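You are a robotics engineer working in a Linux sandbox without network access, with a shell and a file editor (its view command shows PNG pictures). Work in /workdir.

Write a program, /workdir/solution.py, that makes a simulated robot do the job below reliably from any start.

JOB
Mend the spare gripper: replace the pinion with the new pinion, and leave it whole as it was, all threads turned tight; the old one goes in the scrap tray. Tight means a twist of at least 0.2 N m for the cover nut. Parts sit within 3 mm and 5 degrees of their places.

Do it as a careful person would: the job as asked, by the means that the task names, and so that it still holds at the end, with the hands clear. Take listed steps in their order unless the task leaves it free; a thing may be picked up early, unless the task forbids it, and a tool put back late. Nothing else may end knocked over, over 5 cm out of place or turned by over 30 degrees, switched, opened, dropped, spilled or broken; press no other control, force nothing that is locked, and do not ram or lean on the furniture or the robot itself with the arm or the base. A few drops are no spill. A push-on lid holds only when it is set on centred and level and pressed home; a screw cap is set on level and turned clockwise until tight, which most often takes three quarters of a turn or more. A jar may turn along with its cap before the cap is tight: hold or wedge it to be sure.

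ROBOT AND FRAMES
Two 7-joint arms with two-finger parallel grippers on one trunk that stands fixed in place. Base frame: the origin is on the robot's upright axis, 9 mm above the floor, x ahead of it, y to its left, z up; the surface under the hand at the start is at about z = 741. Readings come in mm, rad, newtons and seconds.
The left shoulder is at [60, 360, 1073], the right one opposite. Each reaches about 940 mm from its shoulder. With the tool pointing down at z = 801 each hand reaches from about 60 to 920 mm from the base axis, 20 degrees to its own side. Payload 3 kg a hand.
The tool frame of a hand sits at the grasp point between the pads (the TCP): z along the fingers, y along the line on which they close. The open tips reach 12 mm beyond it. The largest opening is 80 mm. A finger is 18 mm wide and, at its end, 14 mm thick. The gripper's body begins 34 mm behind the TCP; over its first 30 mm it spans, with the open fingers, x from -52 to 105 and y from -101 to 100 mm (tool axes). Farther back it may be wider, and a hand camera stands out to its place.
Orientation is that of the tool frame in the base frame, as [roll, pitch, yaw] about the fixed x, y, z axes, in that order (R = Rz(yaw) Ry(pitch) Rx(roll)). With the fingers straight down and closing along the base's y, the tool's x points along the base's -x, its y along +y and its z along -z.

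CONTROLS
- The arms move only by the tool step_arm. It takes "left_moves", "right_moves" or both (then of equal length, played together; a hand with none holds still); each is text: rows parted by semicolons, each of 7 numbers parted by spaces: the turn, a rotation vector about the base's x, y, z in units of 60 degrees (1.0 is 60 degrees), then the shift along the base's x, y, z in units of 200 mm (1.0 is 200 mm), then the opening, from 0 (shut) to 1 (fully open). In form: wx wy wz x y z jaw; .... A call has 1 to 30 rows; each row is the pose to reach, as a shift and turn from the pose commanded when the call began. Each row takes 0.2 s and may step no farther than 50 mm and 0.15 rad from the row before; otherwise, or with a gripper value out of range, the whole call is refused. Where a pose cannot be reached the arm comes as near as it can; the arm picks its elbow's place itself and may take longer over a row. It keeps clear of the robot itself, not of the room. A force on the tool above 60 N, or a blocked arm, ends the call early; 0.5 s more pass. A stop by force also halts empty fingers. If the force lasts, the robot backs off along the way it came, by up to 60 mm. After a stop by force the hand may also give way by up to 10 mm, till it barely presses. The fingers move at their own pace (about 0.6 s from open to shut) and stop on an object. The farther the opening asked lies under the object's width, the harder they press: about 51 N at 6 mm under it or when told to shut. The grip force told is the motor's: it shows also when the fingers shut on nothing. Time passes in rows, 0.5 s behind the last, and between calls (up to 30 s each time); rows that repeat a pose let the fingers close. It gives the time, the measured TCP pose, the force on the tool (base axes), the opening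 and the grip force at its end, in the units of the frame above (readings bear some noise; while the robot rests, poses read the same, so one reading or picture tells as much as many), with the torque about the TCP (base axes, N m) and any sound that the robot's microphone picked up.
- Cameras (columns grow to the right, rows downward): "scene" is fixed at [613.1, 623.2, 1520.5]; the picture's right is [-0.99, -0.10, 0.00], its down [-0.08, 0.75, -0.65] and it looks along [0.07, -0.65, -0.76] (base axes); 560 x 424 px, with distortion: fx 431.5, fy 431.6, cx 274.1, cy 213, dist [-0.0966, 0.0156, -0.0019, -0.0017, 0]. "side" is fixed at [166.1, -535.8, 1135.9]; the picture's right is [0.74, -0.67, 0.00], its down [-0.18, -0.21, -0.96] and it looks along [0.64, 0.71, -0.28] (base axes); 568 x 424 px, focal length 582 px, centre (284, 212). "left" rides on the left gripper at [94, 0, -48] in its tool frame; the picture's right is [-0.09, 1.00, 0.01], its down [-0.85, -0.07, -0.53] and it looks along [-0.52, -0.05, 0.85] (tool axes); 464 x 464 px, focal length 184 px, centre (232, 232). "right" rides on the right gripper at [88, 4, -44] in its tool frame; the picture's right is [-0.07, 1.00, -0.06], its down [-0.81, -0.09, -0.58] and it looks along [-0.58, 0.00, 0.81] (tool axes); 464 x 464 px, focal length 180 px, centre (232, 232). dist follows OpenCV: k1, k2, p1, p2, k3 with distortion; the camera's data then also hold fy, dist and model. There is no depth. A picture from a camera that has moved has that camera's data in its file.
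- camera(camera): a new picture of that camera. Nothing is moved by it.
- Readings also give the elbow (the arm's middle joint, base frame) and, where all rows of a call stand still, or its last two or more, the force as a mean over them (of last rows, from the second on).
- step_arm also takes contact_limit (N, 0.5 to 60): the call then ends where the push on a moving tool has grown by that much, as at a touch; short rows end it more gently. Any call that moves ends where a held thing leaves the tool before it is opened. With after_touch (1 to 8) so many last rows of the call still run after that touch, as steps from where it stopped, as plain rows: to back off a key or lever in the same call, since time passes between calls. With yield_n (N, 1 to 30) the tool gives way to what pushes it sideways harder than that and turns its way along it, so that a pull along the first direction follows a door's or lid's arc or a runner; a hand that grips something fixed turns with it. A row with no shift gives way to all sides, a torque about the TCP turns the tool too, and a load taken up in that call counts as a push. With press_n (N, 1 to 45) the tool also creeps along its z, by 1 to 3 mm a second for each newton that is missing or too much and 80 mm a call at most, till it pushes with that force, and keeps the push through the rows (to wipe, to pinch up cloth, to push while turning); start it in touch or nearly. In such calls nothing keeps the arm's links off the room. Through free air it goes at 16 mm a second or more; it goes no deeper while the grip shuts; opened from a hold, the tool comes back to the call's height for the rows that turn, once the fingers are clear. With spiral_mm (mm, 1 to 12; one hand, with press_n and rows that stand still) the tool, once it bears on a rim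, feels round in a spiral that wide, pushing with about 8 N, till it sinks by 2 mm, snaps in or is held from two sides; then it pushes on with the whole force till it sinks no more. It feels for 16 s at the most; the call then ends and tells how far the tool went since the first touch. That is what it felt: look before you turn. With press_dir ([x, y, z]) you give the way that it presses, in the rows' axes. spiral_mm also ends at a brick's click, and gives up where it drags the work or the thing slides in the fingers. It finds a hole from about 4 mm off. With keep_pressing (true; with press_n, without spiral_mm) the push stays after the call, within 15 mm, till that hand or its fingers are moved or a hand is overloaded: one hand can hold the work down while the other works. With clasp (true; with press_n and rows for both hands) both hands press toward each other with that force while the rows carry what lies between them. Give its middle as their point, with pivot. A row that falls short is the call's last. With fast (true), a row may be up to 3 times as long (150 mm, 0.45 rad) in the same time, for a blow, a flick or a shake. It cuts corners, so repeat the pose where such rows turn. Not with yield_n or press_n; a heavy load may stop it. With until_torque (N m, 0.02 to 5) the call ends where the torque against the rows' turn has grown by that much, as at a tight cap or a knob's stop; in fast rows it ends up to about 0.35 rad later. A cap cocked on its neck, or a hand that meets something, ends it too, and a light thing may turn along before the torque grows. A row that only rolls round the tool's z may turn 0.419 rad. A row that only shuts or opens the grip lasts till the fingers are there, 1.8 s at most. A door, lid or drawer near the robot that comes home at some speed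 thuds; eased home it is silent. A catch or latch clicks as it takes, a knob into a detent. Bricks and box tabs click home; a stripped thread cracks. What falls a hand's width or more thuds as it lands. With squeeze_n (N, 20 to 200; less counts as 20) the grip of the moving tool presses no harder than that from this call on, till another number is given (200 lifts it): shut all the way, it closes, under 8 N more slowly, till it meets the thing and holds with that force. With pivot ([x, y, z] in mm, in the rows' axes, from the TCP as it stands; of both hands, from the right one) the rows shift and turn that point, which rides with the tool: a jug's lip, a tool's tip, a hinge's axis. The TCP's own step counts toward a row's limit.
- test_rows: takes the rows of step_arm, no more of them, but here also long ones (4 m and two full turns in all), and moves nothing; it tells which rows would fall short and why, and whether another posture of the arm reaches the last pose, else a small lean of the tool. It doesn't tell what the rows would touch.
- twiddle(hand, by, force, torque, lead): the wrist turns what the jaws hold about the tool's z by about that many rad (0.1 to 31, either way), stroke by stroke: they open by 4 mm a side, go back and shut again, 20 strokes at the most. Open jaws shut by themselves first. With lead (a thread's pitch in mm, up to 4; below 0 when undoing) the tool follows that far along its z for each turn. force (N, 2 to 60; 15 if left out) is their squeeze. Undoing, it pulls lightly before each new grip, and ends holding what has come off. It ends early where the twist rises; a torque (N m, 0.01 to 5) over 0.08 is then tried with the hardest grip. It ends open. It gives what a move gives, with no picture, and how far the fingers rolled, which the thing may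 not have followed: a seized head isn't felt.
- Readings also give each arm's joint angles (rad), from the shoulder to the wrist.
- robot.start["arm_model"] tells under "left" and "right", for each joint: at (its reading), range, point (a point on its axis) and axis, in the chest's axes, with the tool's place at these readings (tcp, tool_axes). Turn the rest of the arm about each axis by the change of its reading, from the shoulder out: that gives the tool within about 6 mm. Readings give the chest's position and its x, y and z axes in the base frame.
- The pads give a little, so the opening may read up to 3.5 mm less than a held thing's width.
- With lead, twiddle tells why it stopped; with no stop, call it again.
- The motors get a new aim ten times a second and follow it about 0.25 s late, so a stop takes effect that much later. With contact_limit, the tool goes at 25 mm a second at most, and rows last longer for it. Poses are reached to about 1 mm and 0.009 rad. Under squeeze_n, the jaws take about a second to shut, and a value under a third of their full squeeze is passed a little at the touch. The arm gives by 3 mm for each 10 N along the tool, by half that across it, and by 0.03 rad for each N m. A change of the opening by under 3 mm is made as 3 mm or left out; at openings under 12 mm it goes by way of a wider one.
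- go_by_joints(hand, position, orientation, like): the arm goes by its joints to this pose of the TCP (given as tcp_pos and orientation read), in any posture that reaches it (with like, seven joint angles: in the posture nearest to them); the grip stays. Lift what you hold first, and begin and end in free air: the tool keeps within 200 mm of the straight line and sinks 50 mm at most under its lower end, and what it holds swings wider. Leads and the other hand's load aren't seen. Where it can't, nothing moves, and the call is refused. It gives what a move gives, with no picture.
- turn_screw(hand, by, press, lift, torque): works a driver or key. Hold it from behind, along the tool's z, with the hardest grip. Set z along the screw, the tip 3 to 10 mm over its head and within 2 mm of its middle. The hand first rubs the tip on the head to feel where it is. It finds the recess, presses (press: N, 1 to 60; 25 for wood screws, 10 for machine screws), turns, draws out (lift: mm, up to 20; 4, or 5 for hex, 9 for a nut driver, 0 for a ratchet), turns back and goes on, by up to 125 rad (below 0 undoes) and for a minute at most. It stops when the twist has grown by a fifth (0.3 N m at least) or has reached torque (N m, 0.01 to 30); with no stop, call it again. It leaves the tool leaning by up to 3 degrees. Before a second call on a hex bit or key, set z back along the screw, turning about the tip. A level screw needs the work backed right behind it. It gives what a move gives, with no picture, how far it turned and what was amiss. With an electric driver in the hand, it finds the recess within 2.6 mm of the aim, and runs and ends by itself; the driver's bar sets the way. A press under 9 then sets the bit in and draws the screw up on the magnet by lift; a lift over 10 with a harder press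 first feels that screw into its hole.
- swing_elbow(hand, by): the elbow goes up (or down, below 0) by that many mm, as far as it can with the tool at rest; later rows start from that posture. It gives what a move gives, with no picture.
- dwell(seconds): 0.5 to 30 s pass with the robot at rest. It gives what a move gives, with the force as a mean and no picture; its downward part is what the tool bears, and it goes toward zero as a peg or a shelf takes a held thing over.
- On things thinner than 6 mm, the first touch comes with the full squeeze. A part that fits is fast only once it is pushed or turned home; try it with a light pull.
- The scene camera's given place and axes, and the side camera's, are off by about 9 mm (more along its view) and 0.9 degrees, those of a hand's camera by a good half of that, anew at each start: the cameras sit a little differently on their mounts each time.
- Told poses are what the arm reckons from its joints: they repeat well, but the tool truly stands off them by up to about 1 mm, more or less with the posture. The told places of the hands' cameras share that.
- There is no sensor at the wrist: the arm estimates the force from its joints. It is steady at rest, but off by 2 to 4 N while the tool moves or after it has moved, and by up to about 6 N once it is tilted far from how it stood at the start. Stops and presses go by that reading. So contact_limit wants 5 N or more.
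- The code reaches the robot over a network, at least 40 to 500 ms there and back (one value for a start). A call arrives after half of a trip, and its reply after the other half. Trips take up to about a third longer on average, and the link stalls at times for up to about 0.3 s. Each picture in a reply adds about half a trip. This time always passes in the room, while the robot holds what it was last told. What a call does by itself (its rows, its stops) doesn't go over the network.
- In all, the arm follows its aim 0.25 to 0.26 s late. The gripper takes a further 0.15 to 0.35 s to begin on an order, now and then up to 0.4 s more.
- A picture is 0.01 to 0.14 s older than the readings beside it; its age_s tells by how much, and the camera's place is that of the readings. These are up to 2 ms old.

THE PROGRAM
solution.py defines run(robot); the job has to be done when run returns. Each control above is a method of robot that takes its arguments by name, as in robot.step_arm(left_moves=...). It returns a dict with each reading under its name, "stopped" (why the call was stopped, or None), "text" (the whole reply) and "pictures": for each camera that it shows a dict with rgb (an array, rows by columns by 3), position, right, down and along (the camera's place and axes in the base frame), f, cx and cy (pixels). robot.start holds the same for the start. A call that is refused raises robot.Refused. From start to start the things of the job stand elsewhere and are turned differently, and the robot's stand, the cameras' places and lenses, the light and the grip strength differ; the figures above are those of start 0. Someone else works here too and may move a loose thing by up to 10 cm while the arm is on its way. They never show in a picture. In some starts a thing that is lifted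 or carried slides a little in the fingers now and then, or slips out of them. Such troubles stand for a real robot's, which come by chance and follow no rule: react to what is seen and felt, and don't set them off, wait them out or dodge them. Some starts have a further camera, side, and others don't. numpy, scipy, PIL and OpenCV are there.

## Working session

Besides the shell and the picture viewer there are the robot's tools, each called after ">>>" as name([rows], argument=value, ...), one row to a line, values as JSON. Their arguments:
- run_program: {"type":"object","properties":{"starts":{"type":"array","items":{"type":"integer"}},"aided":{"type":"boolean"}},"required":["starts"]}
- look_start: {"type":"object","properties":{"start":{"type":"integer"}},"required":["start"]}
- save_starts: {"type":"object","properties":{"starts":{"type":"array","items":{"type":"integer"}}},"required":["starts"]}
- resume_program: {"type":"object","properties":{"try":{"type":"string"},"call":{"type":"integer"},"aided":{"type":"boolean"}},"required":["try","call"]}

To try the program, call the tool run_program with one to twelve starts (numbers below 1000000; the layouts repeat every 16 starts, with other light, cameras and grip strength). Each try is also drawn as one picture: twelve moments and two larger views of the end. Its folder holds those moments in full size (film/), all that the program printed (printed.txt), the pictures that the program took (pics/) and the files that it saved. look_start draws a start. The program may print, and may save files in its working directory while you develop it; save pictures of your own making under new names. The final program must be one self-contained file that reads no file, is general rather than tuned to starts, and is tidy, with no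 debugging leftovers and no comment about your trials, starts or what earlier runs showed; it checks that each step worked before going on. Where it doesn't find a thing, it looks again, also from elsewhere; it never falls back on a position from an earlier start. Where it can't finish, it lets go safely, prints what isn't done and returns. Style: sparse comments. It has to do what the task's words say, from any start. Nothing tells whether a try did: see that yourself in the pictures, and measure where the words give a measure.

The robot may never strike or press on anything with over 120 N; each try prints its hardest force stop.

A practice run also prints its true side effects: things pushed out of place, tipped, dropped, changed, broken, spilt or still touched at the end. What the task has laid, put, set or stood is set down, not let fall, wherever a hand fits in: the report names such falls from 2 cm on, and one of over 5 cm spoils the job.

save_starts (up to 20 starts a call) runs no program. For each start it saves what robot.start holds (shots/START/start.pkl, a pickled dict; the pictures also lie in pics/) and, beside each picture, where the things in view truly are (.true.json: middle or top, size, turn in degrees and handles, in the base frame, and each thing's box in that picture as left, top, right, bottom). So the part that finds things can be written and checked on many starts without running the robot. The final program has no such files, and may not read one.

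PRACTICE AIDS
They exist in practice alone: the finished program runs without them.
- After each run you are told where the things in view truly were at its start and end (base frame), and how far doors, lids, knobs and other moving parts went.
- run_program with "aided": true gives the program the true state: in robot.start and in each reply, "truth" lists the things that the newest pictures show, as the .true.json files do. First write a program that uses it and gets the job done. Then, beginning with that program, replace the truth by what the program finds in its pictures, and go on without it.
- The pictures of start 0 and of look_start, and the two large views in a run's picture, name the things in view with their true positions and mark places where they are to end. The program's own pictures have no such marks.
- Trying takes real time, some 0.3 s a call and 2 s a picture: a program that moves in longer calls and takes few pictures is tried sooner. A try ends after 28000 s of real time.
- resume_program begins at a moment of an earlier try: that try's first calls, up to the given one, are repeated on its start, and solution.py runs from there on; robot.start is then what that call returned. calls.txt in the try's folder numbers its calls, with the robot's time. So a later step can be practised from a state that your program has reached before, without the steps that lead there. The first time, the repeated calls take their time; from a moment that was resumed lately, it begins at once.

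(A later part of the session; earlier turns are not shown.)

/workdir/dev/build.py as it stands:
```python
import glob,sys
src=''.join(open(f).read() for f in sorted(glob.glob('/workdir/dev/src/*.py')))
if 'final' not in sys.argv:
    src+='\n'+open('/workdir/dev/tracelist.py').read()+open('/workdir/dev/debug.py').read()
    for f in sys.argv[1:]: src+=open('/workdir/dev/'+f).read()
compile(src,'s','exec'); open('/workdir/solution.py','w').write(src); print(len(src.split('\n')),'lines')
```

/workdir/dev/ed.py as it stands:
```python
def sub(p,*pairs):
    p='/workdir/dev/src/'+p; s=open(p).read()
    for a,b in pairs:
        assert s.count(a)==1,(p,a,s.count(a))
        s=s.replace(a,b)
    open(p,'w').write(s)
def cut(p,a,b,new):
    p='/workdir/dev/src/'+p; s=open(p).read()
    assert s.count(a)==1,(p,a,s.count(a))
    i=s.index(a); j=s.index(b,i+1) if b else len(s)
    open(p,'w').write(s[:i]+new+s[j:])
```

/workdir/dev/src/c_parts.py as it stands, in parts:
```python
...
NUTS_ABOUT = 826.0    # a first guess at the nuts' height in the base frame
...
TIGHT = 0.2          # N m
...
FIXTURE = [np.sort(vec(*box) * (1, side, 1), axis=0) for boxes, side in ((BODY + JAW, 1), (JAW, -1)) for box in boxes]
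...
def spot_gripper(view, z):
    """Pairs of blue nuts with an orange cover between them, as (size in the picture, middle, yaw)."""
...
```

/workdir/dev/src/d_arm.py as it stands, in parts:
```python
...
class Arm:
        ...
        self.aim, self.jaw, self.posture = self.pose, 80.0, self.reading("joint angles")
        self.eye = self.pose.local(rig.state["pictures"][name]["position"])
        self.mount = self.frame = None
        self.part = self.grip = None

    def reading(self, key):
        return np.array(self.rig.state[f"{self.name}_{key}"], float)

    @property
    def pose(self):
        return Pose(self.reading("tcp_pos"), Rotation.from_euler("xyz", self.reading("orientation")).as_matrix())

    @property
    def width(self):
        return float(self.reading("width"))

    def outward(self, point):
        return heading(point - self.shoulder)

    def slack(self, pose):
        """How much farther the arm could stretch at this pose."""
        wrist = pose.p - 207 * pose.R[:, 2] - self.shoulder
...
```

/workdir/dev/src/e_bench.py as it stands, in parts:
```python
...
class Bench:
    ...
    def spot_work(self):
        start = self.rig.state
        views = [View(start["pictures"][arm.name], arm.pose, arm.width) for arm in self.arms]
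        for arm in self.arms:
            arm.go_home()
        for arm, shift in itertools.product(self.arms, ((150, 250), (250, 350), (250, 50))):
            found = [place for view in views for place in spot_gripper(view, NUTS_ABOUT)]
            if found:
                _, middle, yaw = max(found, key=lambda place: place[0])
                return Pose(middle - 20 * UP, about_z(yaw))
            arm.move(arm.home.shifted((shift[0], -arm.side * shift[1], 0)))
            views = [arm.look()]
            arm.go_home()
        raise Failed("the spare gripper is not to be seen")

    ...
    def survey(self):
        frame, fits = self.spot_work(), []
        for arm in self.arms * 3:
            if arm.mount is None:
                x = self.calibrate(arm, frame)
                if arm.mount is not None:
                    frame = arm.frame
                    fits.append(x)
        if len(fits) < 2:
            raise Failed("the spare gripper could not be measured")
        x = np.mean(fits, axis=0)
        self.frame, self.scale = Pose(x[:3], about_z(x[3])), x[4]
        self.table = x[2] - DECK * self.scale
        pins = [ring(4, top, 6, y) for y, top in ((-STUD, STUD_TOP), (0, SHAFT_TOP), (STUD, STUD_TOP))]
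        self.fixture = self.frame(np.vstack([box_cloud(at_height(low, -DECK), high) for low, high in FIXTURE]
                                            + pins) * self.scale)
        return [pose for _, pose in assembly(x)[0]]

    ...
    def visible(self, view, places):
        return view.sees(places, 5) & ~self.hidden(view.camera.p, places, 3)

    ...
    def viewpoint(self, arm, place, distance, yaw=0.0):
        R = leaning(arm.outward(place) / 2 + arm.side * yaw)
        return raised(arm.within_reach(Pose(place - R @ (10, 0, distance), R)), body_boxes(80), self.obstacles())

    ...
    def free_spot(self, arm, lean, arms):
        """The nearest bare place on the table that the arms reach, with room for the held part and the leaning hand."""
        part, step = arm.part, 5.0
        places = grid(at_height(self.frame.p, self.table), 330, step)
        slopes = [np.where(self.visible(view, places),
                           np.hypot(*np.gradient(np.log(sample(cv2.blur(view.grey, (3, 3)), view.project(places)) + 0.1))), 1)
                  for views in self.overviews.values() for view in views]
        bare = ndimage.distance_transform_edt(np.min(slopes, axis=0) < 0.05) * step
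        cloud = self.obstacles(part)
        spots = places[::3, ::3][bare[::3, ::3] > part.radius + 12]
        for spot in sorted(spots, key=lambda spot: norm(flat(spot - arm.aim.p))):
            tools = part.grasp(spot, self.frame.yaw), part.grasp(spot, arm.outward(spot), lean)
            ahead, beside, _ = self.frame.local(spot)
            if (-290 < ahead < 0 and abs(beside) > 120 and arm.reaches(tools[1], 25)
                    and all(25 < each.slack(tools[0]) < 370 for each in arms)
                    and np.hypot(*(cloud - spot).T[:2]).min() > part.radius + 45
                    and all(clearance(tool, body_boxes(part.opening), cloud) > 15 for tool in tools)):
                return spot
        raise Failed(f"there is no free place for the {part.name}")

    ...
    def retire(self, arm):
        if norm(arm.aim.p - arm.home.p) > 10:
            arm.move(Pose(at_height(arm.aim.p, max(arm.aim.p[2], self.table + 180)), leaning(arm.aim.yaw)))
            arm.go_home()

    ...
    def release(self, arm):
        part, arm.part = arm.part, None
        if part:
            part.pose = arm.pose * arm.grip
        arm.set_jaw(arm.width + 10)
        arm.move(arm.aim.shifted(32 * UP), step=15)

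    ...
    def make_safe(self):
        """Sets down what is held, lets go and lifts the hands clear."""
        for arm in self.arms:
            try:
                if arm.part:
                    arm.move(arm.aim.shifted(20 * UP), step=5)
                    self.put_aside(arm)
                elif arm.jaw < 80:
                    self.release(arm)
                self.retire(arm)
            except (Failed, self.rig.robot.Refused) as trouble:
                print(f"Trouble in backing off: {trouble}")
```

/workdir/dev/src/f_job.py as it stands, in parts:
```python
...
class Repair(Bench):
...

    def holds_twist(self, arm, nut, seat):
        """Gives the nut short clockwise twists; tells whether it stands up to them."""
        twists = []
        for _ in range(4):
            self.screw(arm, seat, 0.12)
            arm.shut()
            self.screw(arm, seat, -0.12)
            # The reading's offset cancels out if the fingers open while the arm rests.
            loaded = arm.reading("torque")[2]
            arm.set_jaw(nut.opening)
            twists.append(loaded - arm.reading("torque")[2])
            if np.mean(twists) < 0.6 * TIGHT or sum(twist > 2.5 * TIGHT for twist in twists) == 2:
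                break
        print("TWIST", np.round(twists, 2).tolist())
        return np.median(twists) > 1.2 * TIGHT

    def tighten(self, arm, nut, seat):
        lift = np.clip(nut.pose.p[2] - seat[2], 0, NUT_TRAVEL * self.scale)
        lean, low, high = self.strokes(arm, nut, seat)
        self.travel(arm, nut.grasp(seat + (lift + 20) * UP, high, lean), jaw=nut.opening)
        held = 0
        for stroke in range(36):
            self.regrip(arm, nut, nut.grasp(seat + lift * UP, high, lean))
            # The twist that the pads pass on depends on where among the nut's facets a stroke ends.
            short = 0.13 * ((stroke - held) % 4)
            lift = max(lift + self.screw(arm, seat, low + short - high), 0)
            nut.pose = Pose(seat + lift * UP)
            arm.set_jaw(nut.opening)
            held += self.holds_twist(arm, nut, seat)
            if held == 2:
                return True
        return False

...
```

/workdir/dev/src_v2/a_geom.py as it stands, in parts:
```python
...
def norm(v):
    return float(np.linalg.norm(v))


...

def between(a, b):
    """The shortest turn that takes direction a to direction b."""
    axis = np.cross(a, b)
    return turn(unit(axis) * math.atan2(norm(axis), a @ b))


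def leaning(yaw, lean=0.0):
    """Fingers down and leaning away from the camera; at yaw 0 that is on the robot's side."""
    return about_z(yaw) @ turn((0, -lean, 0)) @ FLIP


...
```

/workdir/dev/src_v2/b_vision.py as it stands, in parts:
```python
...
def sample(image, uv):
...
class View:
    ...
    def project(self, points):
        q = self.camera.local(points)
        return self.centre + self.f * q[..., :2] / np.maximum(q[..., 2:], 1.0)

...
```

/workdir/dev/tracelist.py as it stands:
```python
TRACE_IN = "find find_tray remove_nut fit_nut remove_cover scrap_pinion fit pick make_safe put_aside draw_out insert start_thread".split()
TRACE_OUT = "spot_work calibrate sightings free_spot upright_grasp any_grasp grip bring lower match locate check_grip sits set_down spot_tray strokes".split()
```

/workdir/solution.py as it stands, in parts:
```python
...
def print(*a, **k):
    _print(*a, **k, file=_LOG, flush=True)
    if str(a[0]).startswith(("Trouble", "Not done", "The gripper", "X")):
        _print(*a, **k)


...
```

>>> run_program(starts=[46,50,56,57,58,59,60,61,62,63,64,65], aided=true)

```text
start 46: the program ran to its end; ended at 1411 s after 644 calls; force stops 0; side effects: none; picture: runs/029_start46/film.png
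truly, at the start (base frame, mm): new pinion middle [591.0, -223.0, 769.0], turned 101.0 degrees; gear cover middle [696.0, -2.0, 828.0], turned -87.0 degrees; cover nut middle [693.0, 50.0, 832.0], turned -38.0 degrees; cover nut middle [698.0, -54.0, 831.0], turned 90.0 degrees; scrap tray inside top [590.0, 253.0, 761.0], turned -49.0 degrees; scrap tray middle [590.0, 253.0, 770.0], turned -49.0 degrees
truly, at the end (base frame, mm): new pinion middle [696.0, -2.0, 815.0], turned 94.0 degrees; gear cover middle [696.0, -2.0, 827.0], turned -87.0 degrees; cover nut middle [693.0, 50.0, 831.0], turned 85.0 degrees; cover nut middle [698.0, -54.0, 831.0], turned -89.0 degrees; pinion middle [592.0, 253.0, 773.0], turned -70.0 degrees; scrap tray inside top [590.0, 253.0, 761.0], turned -49.0 degrees; scrap tray middle [590.0, 253.0, 771.0], turned -49.0 degrees
Trouble: the left cover nut slipped out of the fingers
Trouble: the left cover nut slipped out of the fingers
The gripper is mended.

start 50: the program ran to its end; ended at 1228 s after 616 calls; force stops 0; side effects: none; picture: runs/029_start50/film.png
truly, at the start (base frame, mm): new pinion middle [612.0, -257.0, 762.0], turned 148.0 degrees; gear cover middle [641.0, -30.0, 817.0], turned -85.0 degrees; cover nut middle [637.0, 17.0, 821.0], turned -116.0 degrees; cover nut middle [645.0, -78.0, 821.0], turned -78.0 degrees; scrap tray inside top [623.0, 233.0, 755.0], turned -105.0 degrees; scrap tray middle [623.0, 233.0, 765.0], turned -105.0 degrees
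truly, at the end (base frame, mm): new pinion middle [641.0, -30.0, 805.0], turned 155.0 degrees; gear cover middle [642.0, -30.0, 817.0], turned -85.0 degrees; cover nut middle [637.0, 17.0, 820.0], turned -88.0 degrees; cover nut middle [645.0, -78.0, 820.0], turned 167.0 degrees; scrap tray inside top [623.0, 233.0, 755.0], turned -105.0 degrees; scrap tray middle [623.0, 233.0, 765.0], turned -105.0 degrees
The gripper is mended.

start 56: the program ran to its end; ended at 1621 s after 796 calls; force stops 0; side effects: none; picture: runs/029_start56/film.png
truly, at the start (base frame, mm): new pinion middle [609.0, -226.0, 759.0], turned 150.0 degrees; gear cover middle [697.0, -25.0, 817.0], turned -84.0 degrees; cover nut middle [692.0, 26.0, 821.0], turned -84.0 degrees; cover nut middle [702.0, -76.0, 821.0], turned -84.0 degrees; scrap tray inside top [613.0, 269.0, 751.0], turned -65.0 degrees; scrap tray middle [613.0, 269.0, 761.0], turned -65.0 degrees; gripper leaflet middle [918.0, -134.0, 886.0], turned -96.0 degrees
truly, at the end (base frame, mm): new pinion middle [697.0, -25.0, 804.0], turned 156.0 degrees; gear cover middle [697.0, -25.0, 817.0], turned -83.0 degrees; cover nut middle [692.0, 26.0, 821.0], turned -53.0 degrees; cover nut middle [702.0, -76.0, 821.0], turned -32.0 degrees; scrap tray inside top [613.0, 269.0, 751.0], turned -65.0 degrees; scrap tray middle [613.0, 269.0, 761.0], turned -65.0 degrees
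Trouble: the cover slipped out of the fingers
Trouble: the cover slipped out of the fingers
The gripper is mended.

start 57: the program ran to its end; ended at 1671 s after 774 calls; force stops 0; side effects: none; picture: runs/029_start57/film.png
truly, at the start (base frame, mm): new pinion middle [657.0, -96.0, 768.0], turned 23.0 degrees; gear cover middle [801.0, 112.0, 830.0], turned -83.0 degrees; cover nut middle [795.0, 166.0, 833.0], turned -83.0 degrees; cover nut middle [807.0, 58.0, 833.0], turned -83.0 degrees; scrap tray inside top [825.0, 404.0, 760.0], turned -128.0 degrees; scrap tray middle [825.0, 404.0, 769.0], turned -128.0 degrees
truly, at the end (base frame, mm): new pinion middle [801.0, 112.0, 816.0], turned 37.0 degrees; gear cover middle [801.0, 112.0, 830.0], turned -83.0 degrees; cover nut middle [795.0, 166.0, 833.0], turned -138.0 degrees; cover nut middle [807.0, 58.0, 833.0], turned -46.0 degrees; pinion middle [827.0, 404.0, 772.0], turned -83.0 degrees; scrap tray inside top [826.0, 404.0, 760.0], turned -128.0 degrees
The gripper is mended.

start 58: the program ran to its end; ended at 1346 s after 710 calls; force stops 0; side effects: none; picture: runs/029_start58/film.png
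truly, at the start (base frame, mm): new pinion middle [754.0, -375.0, 767.0], turned 178.0 degrees; gear cover middle [753.0, -95.0, 828.0], turned -92.0 degrees; cover nut middle [754.0, -41.0, 832.0], turned -92.0 degrees; cover nut middle [751.0, -149.0, 832.0], turned -92.0 degrees; scrap tray inside top [859.0, 134.0, 759.0], turned -69.0 degrees; scrap tray middle [859.0, 134.0, 769.0], turned -69.0 degrees
truly, at the end (base frame, mm): new pinion middle [753.0, -95.0, 815.0], turned 179.0 degrees; gear cover middle [752.0, -94.0, 828.0], turned -92.0 degrees; cover nut middle [754.0, -41.0, 832.0], turned 16.0 degrees; cover nut middle [751.0, -149.0, 832.0], turned 5.0 degrees; pinion middle [859.0, 134.0, 771.0], turned -80.0 degrees; scrap tray inside top [860.0, 134.0, 759.0], turned -69.0 degrees
The gripper is mended.

start 59: the program ran to its end; ended at 1345 s after 663 calls; force stops 0; side effects: none; picture: runs/029_start59/film.png
truly, at the start (base frame, mm): new pinion middle [583.0, -98.0, 771.0], turned 105.0 degrees; gear cover middle [637.0, 15.0, 829.0], turned -91.0 degrees; cover nut middle [637.0, 66.0, 832.0], turned -91.0 degrees; cover nut middle [636.0, -36.0, 832.0], turned -91.0 degrees; scrap tray inside top [659.0, 293.0, 764.0], turned -113.0 degrees; scrap tray middle [659.0, 293.0, 773.0], turned -113.0 degrees
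truly, at the end (base frame, mm): new pinion middle [637.0, 15.0, 816.0], turned 60.0 degrees; gear cover middle [637.0, 15.0, 829.0], turned -91.0 degrees; cover nut middle [637.0, 66.0, 832.0], turned -9.0 degrees; cover nut middle [636.0, -36.0, 832.0], turned -10.0 degrees; pinion middle [661.0, 293.0, 775.0], turned -91.0 degrees; scrap tray inside top [659.0, 293.0, 764.0], turned -113.0 degrees; scrap tray middle [659.0, 293.0, 773.0], turned -113.0 degrees
The gripper is mended.

start 60: the program ran to its end; ended at 1379 s after 711 calls; force stops 0; side effects: none; picture: runs/029_start60/film.png
truly, at the start (base frame, mm): new pinion middle [597.0, -56.0, 758.0], turned 46.0 degrees; gear cover middle [713.0, 4.0, 813.0], turned -85.0 degrees; cover nut middle [709.0, 52.0, 818.0], turned -65.0 degrees; cover nut middle [717.0, -45.0, 818.0], turned 45.0 degrees; scrap tray inside top [684.0, 219.0, 751.0], turned -64.0 degrees; scrap tray middle [684.0, 219.0, 761.0], turned -64.0 degrees
truly, at the end (base frame, mm): new pinion middle [714.0, 4.0, 801.0], turned 36.0 degrees; gear cover middle [714.0, 4.0, 813.0], turned -85.0 degrees; cover nut middle [709.0, 52.0, 816.0], turned -103.0 degrees; cover nut middle [717.0, -45.0, 816.0], turned 24.0 degrees; scrap tray inside top [685.0, 219.0, 751.0], turned -64.0 degrees; scrap tray middle [685.0, 219.0, 761.0], turned -64.0 degrees
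The gripper is mended.

start 61: the program ran to its end; ended at 1373 s after 669 calls; force stops 0; side effects: none; picture: runs/029_start61/film.png
truly, at the start (base frame, mm): new pinion middle [684.0, -205.0, 754.0], turned -107.0 degrees; gear cover middle [689.0, -75.0, 815.0], turned -93.0 degrees; cover nut middle [692.0, -21.0, 820.0], turned 108.0 degrees; cover nut middle [687.0, -129.0, 818.0], turned -93.0 degrees; scrap tray inside top [578.0, 240.0, 746.0], turned -104.0 degrees; scrap tray middle [578.0, 240.0, 755.0], turned -104.0 degrees
truly, at the end (base frame, mm): new pinion middle [690.0, -75.0, 801.0], turned 147.0 degrees; gear cover middle [690.0, -75.0, 815.0], turned -93.0 degrees; cover nut middle [692.0, -21.0, 818.0], turned -119.0 degrees; cover nut middle [687.0, -129.0, 818.0], turned -110.0 degrees; pinion middle [579.0, 241.0, 758.0], turned -93.0 degrees; scrap tray inside top [578.0, 240.0, 746.0], turned -104.0 degrees; scrap tray middle [578.0, 240.0, 755.0], turned -104.0 degrees
The gripper is mended.

start 62: the program ran to its end; ended at 1188 s after 614 calls; force stops 0; side effects: none; picture: runs/029_start62/film.png
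truly, at the start (base frame, mm): new pinion middle [591.0, -223.0, 769.0], turned 101.0 degrees; gear cover middle [696.0, -2.0, 828.0], turned -87.0 degrees; cover nut middle [693.0, 50.0, 832.0], turned -38.0 degrees; cover nut middle [698.0, -54.0, 831.0], turned 90.0 degrees; scrap tray inside top [590.0, 253.0, 761.0], turned -49.0 degrees; scrap tray middle [590.0, 253.0, 770.0], turned -49.0 degrees
truly, at the end (base frame, mm): new pinion middle [696.0, -2.0, 815.0], turned 92.0 degrees; gear cover middle [695.0, -2.0, 827.0], turned -87.0 degrees; cover nut middle [693.0, 50.0, 831.0], turned -7.0 degrees; cover nut middle [698.0, -54.0, 831.0], turned -99.0 degrees; scrap tray middle [590.0, 253.0, 771.0], turned -49.0 degrees
The gripper is mended.

start 63: the program ran to its end; ended at 1340 s after 624 calls; force stops 0; side effects: none; picture: runs/029_start63/film.png
truly, at the start (base frame, mm): new pinion middle [630.0, -306.0, 761.0], turned 123.0 degrees; gear cover middle [678.0, -116.0, 820.0], turned -96.0 degrees; cover nut middle [683.0, -64.0, 824.0], turned 142.0 degrees; cover nut middle [673.0, -168.0, 823.0], turned -96.0 degrees; scrap tray inside top [556.0, 129.0, 753.0], turned -67.0 degrees; scrap tray middle [556.0, 129.0, 763.0], turned -67.0 degrees
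truly, at the end (base frame, mm): new pinion middle [677.0, -116.0, 807.0], turned 115.0 degrees; gear cover middle [678.0, -116.0, 820.0], turned -96.0 degrees; cover nut middle [683.0, -64.0, 823.0], turned -105.0 degrees; cover nut middle [673.0, -168.0, 823.0], turned -104.0 degrees; pinion middle [556.0, 128.0, 765.0], turned -96.0 degrees; scrap tray inside top [556.0, 130.0, 753.0], turned -67.0 degrees; scrap tray middle [556.0, 130.0, 763.0], turned -67.0 degrees
Trouble: the right cover nut slipped out of the fingers
The gripper is mended.

start 64: the program ran to its end; ended at 1330 s after 581 calls; force stops 0; side effects: none; picture: runs/029_start64/film.png
truly, at the start (base frame, mm): new pinion middle [771.0, -201.0, 753.0], turned 56.0 degrees; gear cover middle [704.0, 82.0, 814.0], turned -97.0 degrees; cover nut middle [710.0, 135.0, 818.0], turned 62.0 degrees; cover nut middle [697.0, 29.0, 817.0], turned -97.0 degrees; scrap tray inside top [765.0, 286.0, 745.0], turned -100.0 degrees; scrap tray middle [765.0, 286.0, 755.0], turned -100.0 degrees
truly, at the end (base frame, mm): new pinion middle [704.0, 82.0, 801.0], turned 54.0 degrees; gear cover middle [704.0, 82.0, 814.0], turned -97.0 degrees; cover nut middle [710.0, 135.0, 817.0], turned -49.0 degrees; cover nut middle [697.0, 29.0, 817.0], turned -61.0 degrees; pinion middle [766.0, 287.0, 757.0], turned -97.0 degrees; scrap tray inside top [765.0, 287.0, 745.0], turned -100.0 degrees
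The gripper is mended.

start 65: the program ran to its end; ended at 1332 s after 675 calls; force stops 0; side effects: none; picture: runs/029_start65/film.png
truly, at the start (base frame, mm): new pinion middle [379.0, -340.0, 757.0], turned 132.0 degrees; gear cover middle [645.0, -155.0, 814.0], turned -96.0 degrees; cover nut middle [650.0, -105.0, 818.0], turned -179.0 degrees; cover nut middle [640.0, -205.0, 817.0], turned -96.0 degrees; scrap tray inside top [732.0, 120.0, 750.0], turned -97.0 degrees
truly, at the end (base frame, mm): new pinion middle [645.0, -154.0, 802.0], turned 144.0 degrees; gear cover middle [645.0, -155.0, 814.0], turned -96.0 degrees; cover nut middle [650.0, -105.0, 817.0], turned -69.0 degrees; cover nut middle [640.0, -205.0, 817.0], turned -55.0 degrees; pinion middle [732.0, 120.0, 761.0], turned -96.0 degrees; scrap tray inside top [732.0, 120.0, 750.0], turned -97.0 degrees
The gripper is mended.
```

```bash
cd /workdir/runs; for k in 50 56 60 62; do grep -o "[;0-9] pinion \[[^]]*\] y[-0-9]* t[0-9]*" 029_start$k/log.txt | tail -1; done; for k in 46 50 56 57 58 59 60 61 62 63 64 65; do echo -n "$k: "; grep "TWIST" 029_start$k/log.txt | grep "," | sed 's/TWIST //' | tr '\n' ' '; grep -c TWIST 029_start$k/log.txt; done; grep -B12 "Trouble" 029_start56/log.txt | grep -v match | cut -c1-280; grep -B9 "Trouble" 029_start46/log.txt | grep -v match | cut -c1-280
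```

```text
6 pinion [624, 234, 766] y-85 t0
9 pinion [615, 269, 763] y-110 t0
6 pinion [686, 219, 762] y-86 t0
6 pinion [592, 253, 773] y-87 t0
46: [0.85, 0.62] [0.92, 0.84] [0.62, 0.69] [0.53, 0.51] 26
50: [1.46, 1.44] [1.67, 1.6] [0.92, 1.1] [1.23, 1.16] 30
56: [0.93, 0.83] [0.77, 0.9] [0.67, 0.43, 0.49, 0.49] [0.88, 0.6] 32
57: [0.7, 0.76] [0.77, 0.97] [0.73, 0.87] [0.32, 0.37, 0.39, 0.24] 39
58: [0.15, 0.12, 0.18, 0.18] [0.36, 0.28, 0.31, 0.3] [0.29, 0.27, 0.31, 0.31] [0.23, 0.13, 0.26, 0.09] [0.41, 0.43, 0.41, 0.36] [0.42, 0.43, 0.46, 0.43] 29
59: [0.3, 0.3, 0.29, 0.27] [0.3, 0.33, 0.31, 0.15] [0.15, 0.11, 0.14, 0.13] [0.35, 0.35, 0.32, 0.16] [0.34, 0.31, 0.39, 0.37] 28
60: [0.29, 0.32, 0.3, 0.28] [0.36, 0.33, 0.39, 0.41] [0.66, 0.69] [0.47, 0.69, 0.53] 36
61: [0.45, 0.45, 0.44, 0.4] [0.46, 0.48, 0.47, 0.47] [0.19, 0.16, 0.15, 0.07] [0.33, 0.19, 0.33, 0.28] [0.35, 0.39, 0.27, 0.21] 31
62: [0.25, 0.25, 0.28, 0.36] [0.43, 0.42, 0.34, 0.52] [0.35, 0.3, 0.31, 0.35] [0.38, 0.36, 0.43, 0.4] 27
63: [0.43, 0.34, 0.43, 0.42] [0.3, 0.44, 0.38, 0.33] [0.55, 0.64] [0.27, 0.26, 0.19, 0.26] 25
64: [0.28, 0.25, 0.22, 0.28] [0.85, 0.77] [0.37, 0.33, 0.2, 0.31] [0.83, 0.72] 24
65: [0.31, 0.4, 0.36, 0.38] [0.34, 0.46, 0.44, 0.44] [0.22, 0.41, 0.52, 0.3] [0.26, 0.27, 0.34, 0.29] 28
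 276    < locate right, cover = True
 276    < upright_grasp right, cover, 0.00 = P([696.8 -24.7 824.7] [0.  0.  6.2])
 280    < grip right, cover, P([696.8 -24.7 824.7] [0.  0.  6.2]), 39.72, 28.22 = True
 280   < pick  = right
 280   > put_aside right t=598
 280    < free_spot right, 0.00, [right] = [457.   79.9 746.3]
 281       ~ right {} every row is in reach None F None T None w None
 282       ~ right {} stopped in row 9 (right hand): the held thing left the tool; the commanded pose is now the measured one [558.5, 35.8, 827.0] F [-1.9, -1.3, 0.3] T [0.47, -0.16, -0.23] w 0.0
 282     ! set_down Failed('the cover slipped out of the fingers')
 282    ! put_aside Failed('the cover slipped out of the fingers')
 282   ! remove_cover Failed('the cover slipped out of the fingers')
Trouble: the cover slipped out of the fingers
--
 408   > pick cover, [697.  -25.1 805.8] t=884
 414    < locate right, cover = True
 414    < upright_grasp right, cover, 0.00 = P([456.9  80.8 765.2] [0. 0. 3.])
 418    < grip right, cover, P([456.9  80.8 765.2] [0. 0. 3.]), 39.72, 28.22 = True
 418   < pick  = right
 418   > insert right, P([697.1 -25.1 805.7] [0.  0.  6.3]), 24 t=905
 419       ~ right {} stopped in row 4 (right hand): the held thing left the tool; the commanded pose is now the measured one [504.2, 59.3, 814.8] F [0.9, -0.6, -0.7] T [0.14, 0.14, -0.23] w 0.0
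 419     ! bring Failed('the cover slipped out of the fingers')
 419    ! insert Failed('the cover slipped out of the fingers')
 419   ! fit Failed('the cover slipped out of the fingers')
Trouble: the cover slipped out of the fingers
 135   < sits left cover nut, P([692.4  49.3 822.6] [0.  0.  3.4]), 8.80 = True
 135   < strokes left, left cover nut, [692.4  49.3 822.6] = [0, -1.66, 0.74]
 197   > put_aside left t=451
 197    < free_spot left, -0.00, [left] = [530.7 117.6 757.2]
 198       ~ left {} every row is in reach None F None T None w None
 199       ~ left {} stopped in row 6 (left hand): the held thing left the tool; the commanded pose is now the measured one [610.0, 84.3, 817.8] F [1.0, -1.2, 0.5] T [0.08, 0.0, 0.11] w 0.0
 199     ! set_down Failed('the left cover nut slipped out of the fingers')
 199    ! put_aside Failed('the left cover nut slipped out of the fingers')
 199   ! remove_nut Failed('the left cover nut slipped out of the fingers')
Trouble: the left cover nut slipped out of the fingers
--
 233    < grip left, left cover nut, P([624.7  71.2 776. ] [  0.  -14.4 -50. ]), 36.86, 9 = True
 233   < pick  = left
 233   > put_aside left t=544
 233    < free_spot left, 0.25, [left] = [530.7 117.6 757.2]
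 234       ~ left {} every row is in reach None F None T None w None
 235       ~ left {} stopped in row 7 (left hand): the held thing left the tool; the commanded pose is now the measured one [597.0, 83.3, 797.9] F [0.6, -0.9, -0.1] T [-0.09, 0.04, 0.11] w 0.0
 235     ! set_down Failed('the left cover nut slipped out of the fingers')
 235    ! put_aside Failed('the left cover nut slipped out of the fingers')
 235   ! remove_nut Failed('the left cover nut slipped out of the fingers')
Trouble: the left cover nut slipped out of the fingers
```

View /workdir/runs/029_start56/film.png

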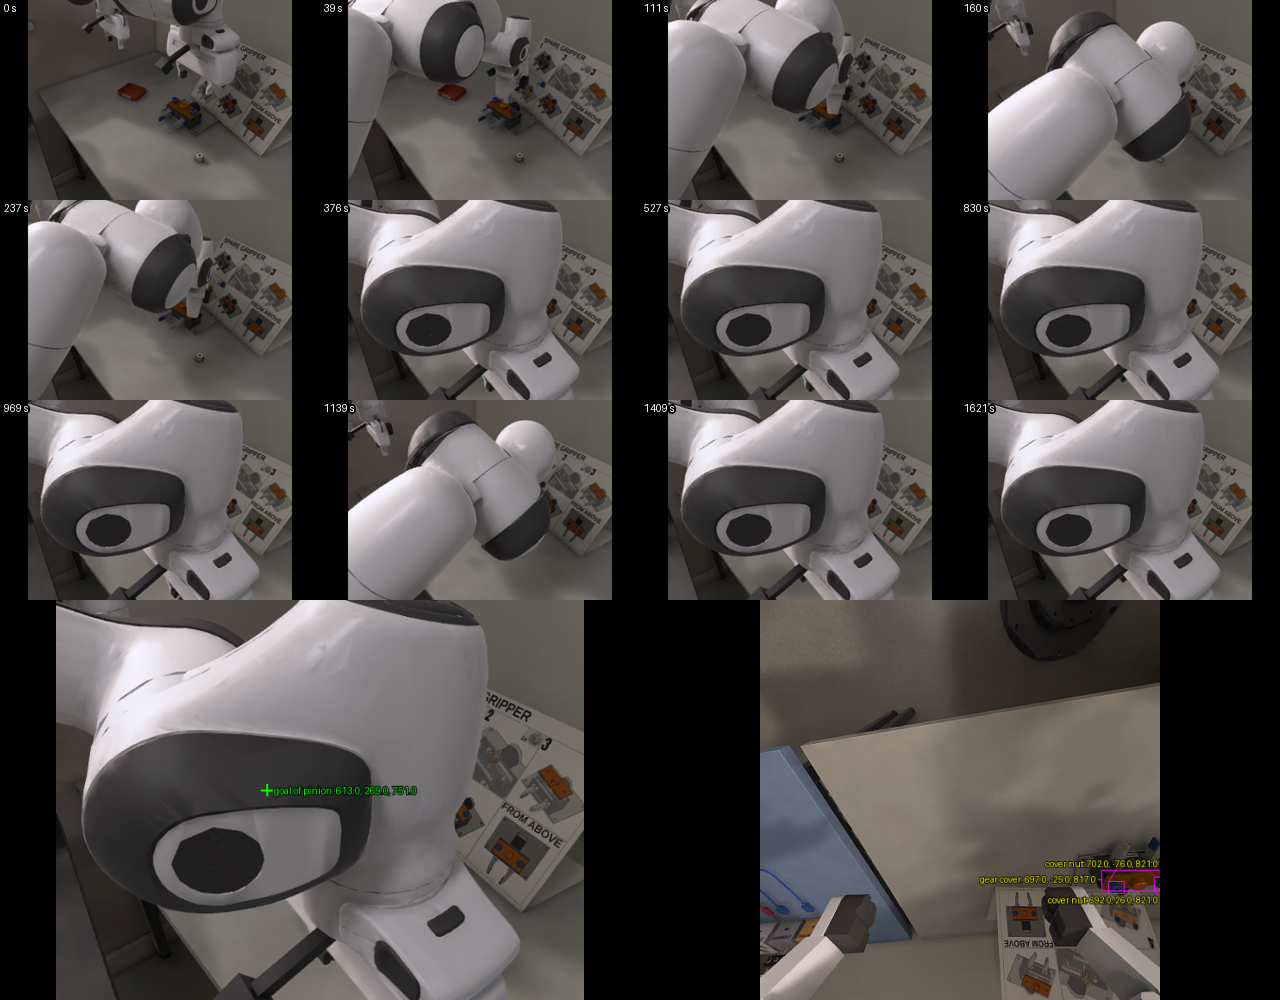

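```bash
cd /workdir/dev; python build.py final; awk 'length>120{print FILENAME": "FNR": "length": "$0}' src/*.py; python -m pyflakes ../solution.py 2>&1 | head; python - <<'E'
import ast,re,collections
s=open('/workdir/solution.py').read(); t=ast.parse(s)
names=set()
for n in ast.walk(t):
    if isinstance(n,(ast.FunctionDef,ast.ClassDef)): names.add(n.name)
for n in t.body:
    if isinstance(n,ast.Assign):
        for x in n.targets:
            if isinstance(x,ast.Name): names.add(x.id)
use=collections.Counter()
store=set()
for n in ast.walk(t):
    if isinstance(n,ast.Name) and isinstance(n.ctx,ast.Load): use[n.id]+=1
    if isinstance(n,ast.Attribute):
        if isinstance(n.ctx,ast.Load): use[n.attr]+=1
        else: store.add(n.attr)
print([n for n in names|store if not use[n]])
for f in ast.walk(t):
    if isinstance(f,ast.FunctionDef):
        loads={n.id for n in ast.walk(f) if isinstance(n,ast.Name) and isinstance(n.ctx,ast.Load)}
        st={n.id for n in ast.walk(f) if isinstance(n,ast.Name) and isinstance(n.ctx,ast.Store)}|{a.arg for a in f.args.args}
        if st-loads-{'_','self'}: print(f.name,st-loads-{'_','self'})
E
grep -n "#" ../solution.py | grep -v -- "-----"; grep -n "print(" ../solution.py
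```

```text
1440 lines
src/e_bench.py: 128: 122:         under = [np.where(((points >= low) & (points <= high))[..., :2].all(-1), high[2], -DECK) for low, high in FIXTURE]
src/e_bench.py: 147: 121:         poses = [self.viewpoint(arm, place, distance, yaw) for yaw in (1.1, 0, -1.1, -2.1, -3, 0.55, -0.55, -1.6, -2.55)]
src/e_bench.py: 267: 126:                            np.hypot(*np.gradient(np.log(sample(cv2.blur(view.grey, (3, 3)), view.project(places)) + 0.1))), 1)
python3.13: No module named pyflakes
['run', '__call__', '__mul__', 'between']
352:        # As a covariance, so that plain straight edges score nothing.
395:DECK = 60.0          # the cover's seat above the table
396:PLATE = 5.3          # the cover's thickness
397:STUD = 52.0          # the studs' distance from the shaft
398:STUD_TOP = 12.7      # heights are from the cover's seat
402:NUTS_ABOUT = 826.0    # a first guess at the nuts' height in the base frame
404:TIGHT = 0.2          # N m
405:PITCH = 1.6           # roughly; the arm's give takes up the rest
674:        # Rows count from the commanded pose, which the readings only tell roughly.
713:LEAN_RANGE = (-0.96, 0.52)    # at these leans the hand just clears the table
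880:        # A fainter match will do if it only confirms what is known.
1303:            # The reading's offset cancels out if the fingers open while the arm rests.
1319:            # The twist that the pads pass on depends on where among the nut's facets a stroke ends.
1202:                print(f"Trouble in backing off: {trouble}")
1309:        print("TWIST", np.round(twists, 2).tolist())
1428:                print(f"Trouble: {trouble}")
1439:    print("Not done: " + ", ".join(name for name, _ in remaining) if remaining else "The gripper is mended.")
```

```bash
cd /workdir/dev; cp -r src src_v3; python - <<'E'
from ed import *
cut('a_geom.py','def between(a, b):','def leaning','')
sub('c_parts.py',
("""DECK = 60.0          # the cover's seat above the table
""","""BENCH = 741.0        # the table's nominal height, a first guess for the cameras
DECK = 60.0          # the cover's seat above the table
"""),
("""NUTS_ABOUT = 826.0    # a first guess at the nuts' height in the base frame
""",""),
("PITCH = 1.6           #","PITCH = 1.6          #"))
sub('e_bench.py',
("spot_gripper(view, NUTS_ABOUT)","spot_gripper(view, BENCH + DECK + 25)"),
("""        under = [np.where(((points >= low) & (points <= high))[..., :2].all(-1), high[2], -DECK) for low, high in FIXTURE]
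        points[..., 2] = np.max(under, axis=0)
""","""        points[..., 2] = np.max([np.where(((points >= low) & (points <= high))[..., :2].all(-1), high[2], -DECK)
                                 for low, high in FIXTURE], axis=0)
"""),
("""        poses = [self.viewpoint(arm, place, distance, yaw) for yaw in (1.1, 0, -1.1, -2.1, -3, 0.55, -0.55, -1.6, -2.55)]
""","""        poses = [self.viewpoint(arm, place, distance, yaw)
                 for yaw in (1.1, 0, -1.1, -2.1, -3, 0.55, -0.55, -1.6, -2.55)]
"""),
("""        slopes = [np.where(self.visible(view, places),
                           np.hypot(*np.gradient(np.log(sample(cv2.blur(view.grey, (3, 3)), view.project(places)) + 0.1))), 1)
                  for views in self.overviews.values() for view in views]
""","""        slopes = []
        for view in itertools.chain(*self.overviews.values()):
            level = np.log(sample(cv2.blur(view.grey, (3, 3)), view.project(places)) + 0.1)
            slopes.append(np.where(self.visible(view, places), np.hypot(*np.gradient(level)), 1))
"""),
("""        for arm in self.arms:
            try:
                if arm.part:
""","""        for arm in self.arms * 3:
            try:
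                if arm.part:
"""),
("""                elif arm.jaw < 80:
                    self.release(arm)
                self.retire(arm)
""","""                elif arm.jaw < 80 and not arm.at_home:
                    self.release(arm)
                self.retire(arm)
"""),
("""        if norm(arm.aim.p - arm.home.p) > 10:
""","""        if not arm.at_home:
"""))
sub('d_arm.py',
("""    def outward(self, point):
""","""    @property
    def at_home(self):
        return norm(self.aim.p - self.home.p) < 10

    def outward(self, point):
"""))
sub('f_job.py',
("""    def holds_twist(self, arm, nut, seat):
        \"\"\"Gives the nut short clockwise twists; tells whether it stands up to them.\"\"\"
""","""    def twist_held(self, arm, nut, seat):
        \"\"\"The torque that the nut stands up to in short clockwise twists.\"\"\"
"""),
("""        print("TWIST", np.round(twists, 2).tolist())
        return np.median(twists) > 1.2 * TIGHT
""","""        return np.median(twists)
"""),
("held += self.holds_twist(arm, nut, seat)","held += self.twist_held(arm, nut, seat) > 1.2 * TIGHT"))
s=open('tracelist.py').read().replace('spot_tray strokes','spot_tray strokes twist_held'); open('tracelist.py','w').write(s)
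E
python build.py
```

```text
1597 lines
```

>>> run_program(starts=[66,67,68,69,70,71,72,73,74,75,76,77], aided=true)

```text
start 66: the program ran to its end; ended at 1236 s after 617 calls; force stops 0; side effects: none; picture: runs/030_start66/film.png
truly, at the start (base frame, mm): new pinion middle [612.0, -257.0, 762.0], turned 148.0 degrees; gear cover middle [641.0, -30.0, 817.0], turned -85.0 degrees; cover nut middle [637.0, 17.0, 821.0], turned -116.0 degrees; cover nut middle [645.0, -78.0, 821.0], turned -78.0 degrees; scrap tray inside top [623.0, 233.0, 755.0], turned -105.0 degrees; scrap tray middle [623.0, 233.0, 765.0], turned -105.0 degrees; gripper leaflet middle [885.0, 45.0, 889.0], turned -86.0 degrees
truly, at the end (base frame, mm): new pinion middle [641.0, -30.0, 805.0], turned 155.0 degrees; gear cover middle [641.0, -30.0, 817.0], turned -85.0 degrees; cover nut middle [637.0, 17.0, 820.0], turned -37.0 degrees; cover nut middle [645.0, -78.0, 820.0], turned -138.0 degrees; pinion middle [624.0, 233.0, 766.0], turned -85.0 degrees; scrap tray inside top [623.0, 233.0, 755.0], turned -105.0 degrees; scrap tray middle [623.0, 233.0, 765.0], turned -105.0 degrees
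The gripper is mended.

start 67: the program ran to its end; ended at 1352 s after 704 calls; force stops 0; side effects: none; picture: runs/030_start67/film.png
truly, at the start (base frame, mm): new pinion middle [842.0, -313.0, 765.0], turned 180.0 degrees; gear cover middle [697.0, -84.0, 828.0], turned -90.0 degrees; cover nut middle [697.0, -29.0, 833.0], turned 106.0 degrees; cover nut middle [696.0, -139.0, 831.0], turned -90.0 degrees; scrap tray inside top [680.0, 144.0, 757.0], turned -54.0 degrees; scrap tray middle [680.0, 144.0, 766.0], turned -54.0 degrees; gripper leaflet middle [938.0, -4.0, 877.0], turned -82.0 degrees
truly, at the end (base frame, mm): new pinion middle [697.0, -84.0, 814.0], turned 178.0 degrees; gear cover middle [697.0, -84.0, 828.0], turned -90.0 degrees; cover nut middle [697.0, -29.0, 831.0], turned -1.0 degrees; cover nut middle [696.0, -139.0, 831.0], turned -99.0 degrees; pinion middle [696.0, 153.0, 769.0], turned -90.0 degrees; scrap tray inside top [680.0, 144.0, 757.0], turned -54.0 degrees
Trouble: the left cover nut slipped out of the fingers
The gripper is mended.

start 68: the program ran to its end; ended at 1464 s after 749 calls; force stops 0; side effects: none; picture: runs/030_start68/film.png
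truly, at the start (base frame, mm): new pinion middle [742.0, -132.0, 760.0], turned -56.0 degrees; gear cover middle [657.0, 19.0, 819.0], turned -88.0 degrees; cover nut middle [655.0, 71.0, 823.0], turned -88.0 degrees; cover nut middle [658.0, -33.0, 825.0], turned -141.0 degrees; scrap tray inside top [572.0, 173.0, 753.0], turned -73.0 degrees; scrap tray middle [572.0, 173.0, 762.0], turned -73.0 degrees; gripper leaflet middle [887.0, 143.0, 888.0], turned -76.0 degrees
truly, at the end (base frame, mm): new pinion middle [657.0, 19.0, 806.0], turned -60.0 degrees; gear cover middle [657.0, 19.0, 819.0], turned -88.0 degrees; cover nut middle [655.0, 71.0, 823.0], turned -82.0 degrees; cover nut middle [658.0, -33.0, 823.0], turned -161.0 degrees; pinion middle [574.0, 171.0, 764.0], turned -103.0 degrees; scrap tray inside top [572.0, 173.0, 753.0], turned -73.0 degrees; scrap tray middle [572.0, 173.0, 762.0], turned -73.0 degrees
The gripper is mended.

start 69: the program ran to its end; ended at 1191 s after 606 calls; force stops 0; side effects: none; picture: runs/030_start69/film.png
truly, at the start (base frame, mm): new pinion middle [723.0, -248.0, 759.0], turned 107.0 degrees; gear cover middle [687.0, -81.0, 814.0], turned -97.0 degrees; cover nut middle [692.0, -33.0, 818.0], turned -179.0 degrees; cover nut middle [681.0, -130.0, 818.0], turned -83.0 degrees; scrap tray inside top [617.0, 168.0, 752.0], turned -82.0 degrees; scrap tray middle [617.0, 168.0, 761.0], turned -82.0 degrees
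truly, at the end (base frame, mm): new pinion middle [687.0, -82.0, 802.0], turned 143.0 degrees; gear cover middle [687.0, -81.0, 814.0], turned -97.0 degrees; cover nut middle [692.0, -33.0, 817.0], turned -84.0 degrees; cover nut middle [681.0, -130.0, 817.0], turned -129.0 degrees; pinion middle [618.0, 168.0, 763.0], turned -97.0 degrees; scrap tray inside top [617.0, 168.0, 752.0], turned -82.0 degrees; scrap tray middle [617.0, 168.0, 761.0], turned -82.0 degrees
The gripper is mended.

start 70: the program ran to its end; ended at 1157 s after 614 calls; force stops 0; side effects: none; picture: runs/030_start70/film.png
truly, at the start (base frame, mm): new pinion middle [775.0, -233.0, 763.0], turned 4.0 degrees; gear cover middle [672.0, -35.0, 824.0], turned -94.0 degrees; cover nut middle [676.0, 18.0, 829.0], turned -60.0 degrees; cover nut middle [668.0, -89.0, 829.0], turned 119.0 degrees; scrap tray inside top [748.0, 178.0, 755.0], turned -107.0 degrees; scrap tray middle [748.0, 178.0, 765.0], turned -107.0 degrees; gripper leaflet middle [942.0, -88.0, 882.0], turned -95.0 degrees
truly, at the end (base frame, mm): new pinion middle [672.0, -35.0, 811.0], turned -3.0 degrees; gear cover middle [673.0, -35.0, 824.0], turned -94.0 degrees; cover nut middle [676.0, 18.0, 827.0], turned -59.0 degrees; cover nut middle [668.0, -89.0, 827.0], turned -7.0 degrees; pinion middle [750.0, 178.0, 767.0], turned -94.0 degrees; scrap tray inside top [748.0, 178.0, 755.0], turned -107.0 degrees
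The gripper is mended.

start 71: the program ran to its end; ended at 1521 s after 759 calls; force stops 0; side effects: none; picture: runs/030_start71/film.png
truly, at the start (base frame, mm): new pinion middle [531.0, -232.0, 753.0], turned -109.0 degrees; gear cover middle [728.0, -81.0, 810.0], turned -96.0 degrees; cover nut middle [733.0, -31.0, 814.0], turned -96.0 degrees; cover nut middle [722.0, -132.0, 815.0], turned -77.0 degrees; scrap tray inside top [757.0, 117.0, 745.0], turned -84.0 degrees; scrap tray middle [757.0, 117.0, 754.0], turned -84.0 degrees
truly, at the end (base frame, mm): new pinion middle [728.0, -82.0, 798.0], turned -66.0 degrees; gear cover middle [728.0, -82.0, 810.0], turned -96.0 degrees; cover nut middle [733.0, -31.0, 814.0], turned -160.0 degrees; cover nut middle [722.0, -132.0, 814.0], turned -41.0 degrees; pinion middle [757.0, 116.0, 756.0], turned -107.0 degrees; scrap tray inside top [758.0, 117.0, 745.0], turned -84.0 degrees
The gripper is mended.

start 72: the program ran to its end; ended at 1380 s after 705 calls; force stops 0; side effects: none; picture: runs/030_start72/film.png
truly, at the start (base frame, mm): new pinion middle [609.0, -226.0, 759.0], turned 150.0 degrees; gear cover middle [697.0, -25.0, 817.0], turned -84.0 degrees; cover nut middle [692.0, 26.0, 821.0], turned -84.0 degrees; cover nut middle [702.0, -76.0, 821.0], turned -84.0 degrees; scrap tray inside top [613.0, 269.0, 751.0], turned -65.0 degrees; scrap tray middle [613.0, 269.0, 761.0], turned -65.0 degrees
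truly, at the end (base frame, mm): new pinion middle [697.0, -25.0, 804.0], turned 156.0 degrees; gear cover middle [698.0, -25.0, 817.0], turned -84.0 degrees; cover nut middle [692.0, 26.0, 821.0], turned 0.0 degrees; cover nut middle [702.0, -76.0, 821.0], turned -4.0 degrees; pinion middle [616.0, 268.0, 763.0], turned -84.0 degrees; scrap tray inside top [613.0, 269.0, 751.0], turned -65.0 degrees; scrap tray middle [613.0, 269.0, 761.0], turned -65.0 degrees
The gripper is mended.

start 73: the program ran to its end; ended at 1514 s after 766 calls; force stops 0; side effects: none; picture: runs/030_start73/film.png
truly, at the start (base frame, mm): new pinion middle [657.0, -96.0, 768.0], turned 23.0 degrees; gear cover middle [801.0, 112.0, 830.0], turned -83.0 degrees; cover nut middle [795.0, 166.0, 833.0], turned -83.0 degrees; cover nut middle [807.0, 58.0, 833.0], turned -83.0 degrees; scrap tray inside top [825.0, 404.0, 760.0], turned -128.0 degrees
truly, at the end (base frame, mm): new pinion middle [801.0, 112.0, 816.0], turned 36.0 degrees; gear cover middle [801.0, 111.0, 830.0], turned -83.0 degrees; cover nut middle [795.0, 166.0, 833.0], turned -123.0 degrees; cover nut middle [807.0, 58.0, 833.0], turned -25.0 degrees; pinion middle [826.0, 404.0, 772.0], turned -84.0 degrees; scrap tray inside top [825.0, 404.0, 760.0], turned -128.0 degrees
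The gripper is mended.

start 74: the program ran to its end; ended at 1366 s after 624 calls; force stops 0; side effects: none; picture: runs/030_start74/film.png
truly, at the start (base frame, mm): new pinion middle [754.0, -375.0, 767.0], turned 178.0 degrees; gear cover middle [753.0, -95.0, 828.0], turned -92.0 degrees; cover nut middle [754.0, -41.0, 832.0], turned -92.0 degrees; cover nut middle [751.0, -149.0, 832.0], turned -92.0 degrees; scrap tray inside top [859.0, 134.0, 759.0], turned -69.0 degrees; scrap tray middle [859.0, 134.0, 769.0], turned -69.0 degrees
truly, at the end (base frame, mm): new pinion middle [753.0, -95.0, 815.0], turned 179.0 degrees; gear cover middle [753.0, -96.0, 828.0], turned -91.0 degrees; cover nut middle [754.0, -41.0, 832.0], turned -4.0 degrees; cover nut middle [751.0, -149.0, 832.0], turned 5.0 degrees; pinion middle [861.0, 133.0, 771.0], turned -81.0 degrees; scrap tray inside top [859.0, 134.0, 759.0], turned -69.0 degrees
Trouble: the right arm did not get there: it fell short
The gripper is mended.

start 75: the program ran to its end; ended at 1247 s after 658 calls; force stops 0; side effects: none; picture: runs/030_start75/film.png
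truly, at the start (base frame, mm): new pinion middle [583.0, -98.0, 771.0], turned 105.0 degrees; gear cover middle [637.0, 15.0, 829.0], turned -91.0 degrees; cover nut middle [637.0, 66.0, 832.0], turned -91.0 degrees; cover nut middle [636.0, -36.0, 832.0], turned -91.0 degrees; scrap tray inside top [659.0, 293.0, 764.0], turned -113.0 degrees; scrap tray middle [659.0, 293.0, 773.0], turned -113.0 degrees
truly, at the end (base frame, mm): new pinion middle [637.0, 15.0, 816.0], turned 60.0 degrees; gear cover middle [637.0, 15.0, 829.0], turned -91.0 degrees; cover nut middle [637.0, 66.0, 832.0], turned -14.0 degrees; cover nut middle [636.0, -36.0, 832.0], turned 4.0 degrees; pinion middle [660.0, 295.0, 775.0], turned -77.0 degrees; scrap tray inside top [659.0, 293.0, 764.0], turned -113.0 degrees; scrap tray middle [659.0, 293.0, 773.0], turned -113.0 degrees
The gripper is mended.

start 76: the program ran to its end; ended at 1493 s after 741 calls; force stops 0; side effects: none; picture: runs/030_start76/film.png
truly, at the start (base frame, mm): new pinion middle [597.0, -56.0, 758.0], turned 46.0 degrees; gear cover middle [713.0, 4.0, 813.0], turned -85.0 degrees; cover nut middle [709.0, 52.0, 818.0], turned -65.0 degrees; cover nut middle [717.0, -45.0, 818.0], turned 45.0 degrees; scrap tray inside top [684.0, 219.0, 751.0], turned -64.0 degrees; scrap tray middle [684.0, 219.0, 761.0], turned -64.0 degrees
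truly, at the end (base frame, mm): new pinion middle [713.0, 3.0, 801.0], turned 36.0 degrees; gear cover middle [713.0, 4.0, 813.0], turned -86.0 degrees; cover nut middle [709.0, 52.0, 816.0], turned -113.0 degrees; cover nut middle [717.0, -45.0, 816.0], turned -116.0 degrees; pinion middle [687.0, 219.0, 762.0], turned -86.0 degrees; scrap tray inside top [684.0, 219.0, 751.0], turned -64.0 degrees; scrap tray middle [684.0, 219.0, 761.0], turned -64.0 degrees
The gripper is mended.

start 77: the program ran to its end; ended at 1371 s after 713 calls; force stops 0; side effects: none; picture: runs/030_start77/film.png
truly, at the start (base frame, mm): new pinion middle [684.0, -205.0, 754.0], turned -107.0 degrees; gear cover middle [689.0, -75.0, 815.0], turned -93.0 degrees; cover nut middle [692.0, -21.0, 820.0], turned 108.0 degrees; cover nut middle [687.0, -129.0, 818.0], turned -93.0 degrees; scrap tray inside top [578.0, 240.0, 746.0], turned -104.0 degrees; scrap tray middle [578.0, 240.0, 755.0], turned -104.0 degrees; gripper leaflet middle [931.0, -106.0, 884.0], turned -94.0 degrees
truly, at the end (base frame, mm): new pinion middle [690.0, -75.0, 801.0], turned 148.0 degrees; gear cover middle [689.0, -75.0, 815.0], turned -93.0 degrees; cover nut middle [692.0, -21.0, 818.0], turned 124.0 degrees; cover nut middle [687.0, -129.0, 818.0], turned -116.0 degrees; pinion middle [579.0, 240.0, 758.0], turned -93.0 degrees; scrap tray inside top [579.0, 239.0, 746.0], turned -104.0 degrees; scrap tray middle [579.0, 239.0, 755.0], turned -104.0 degrees
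Trouble: the left cover nut slipped out of the fingers
The gripper is mended.
```

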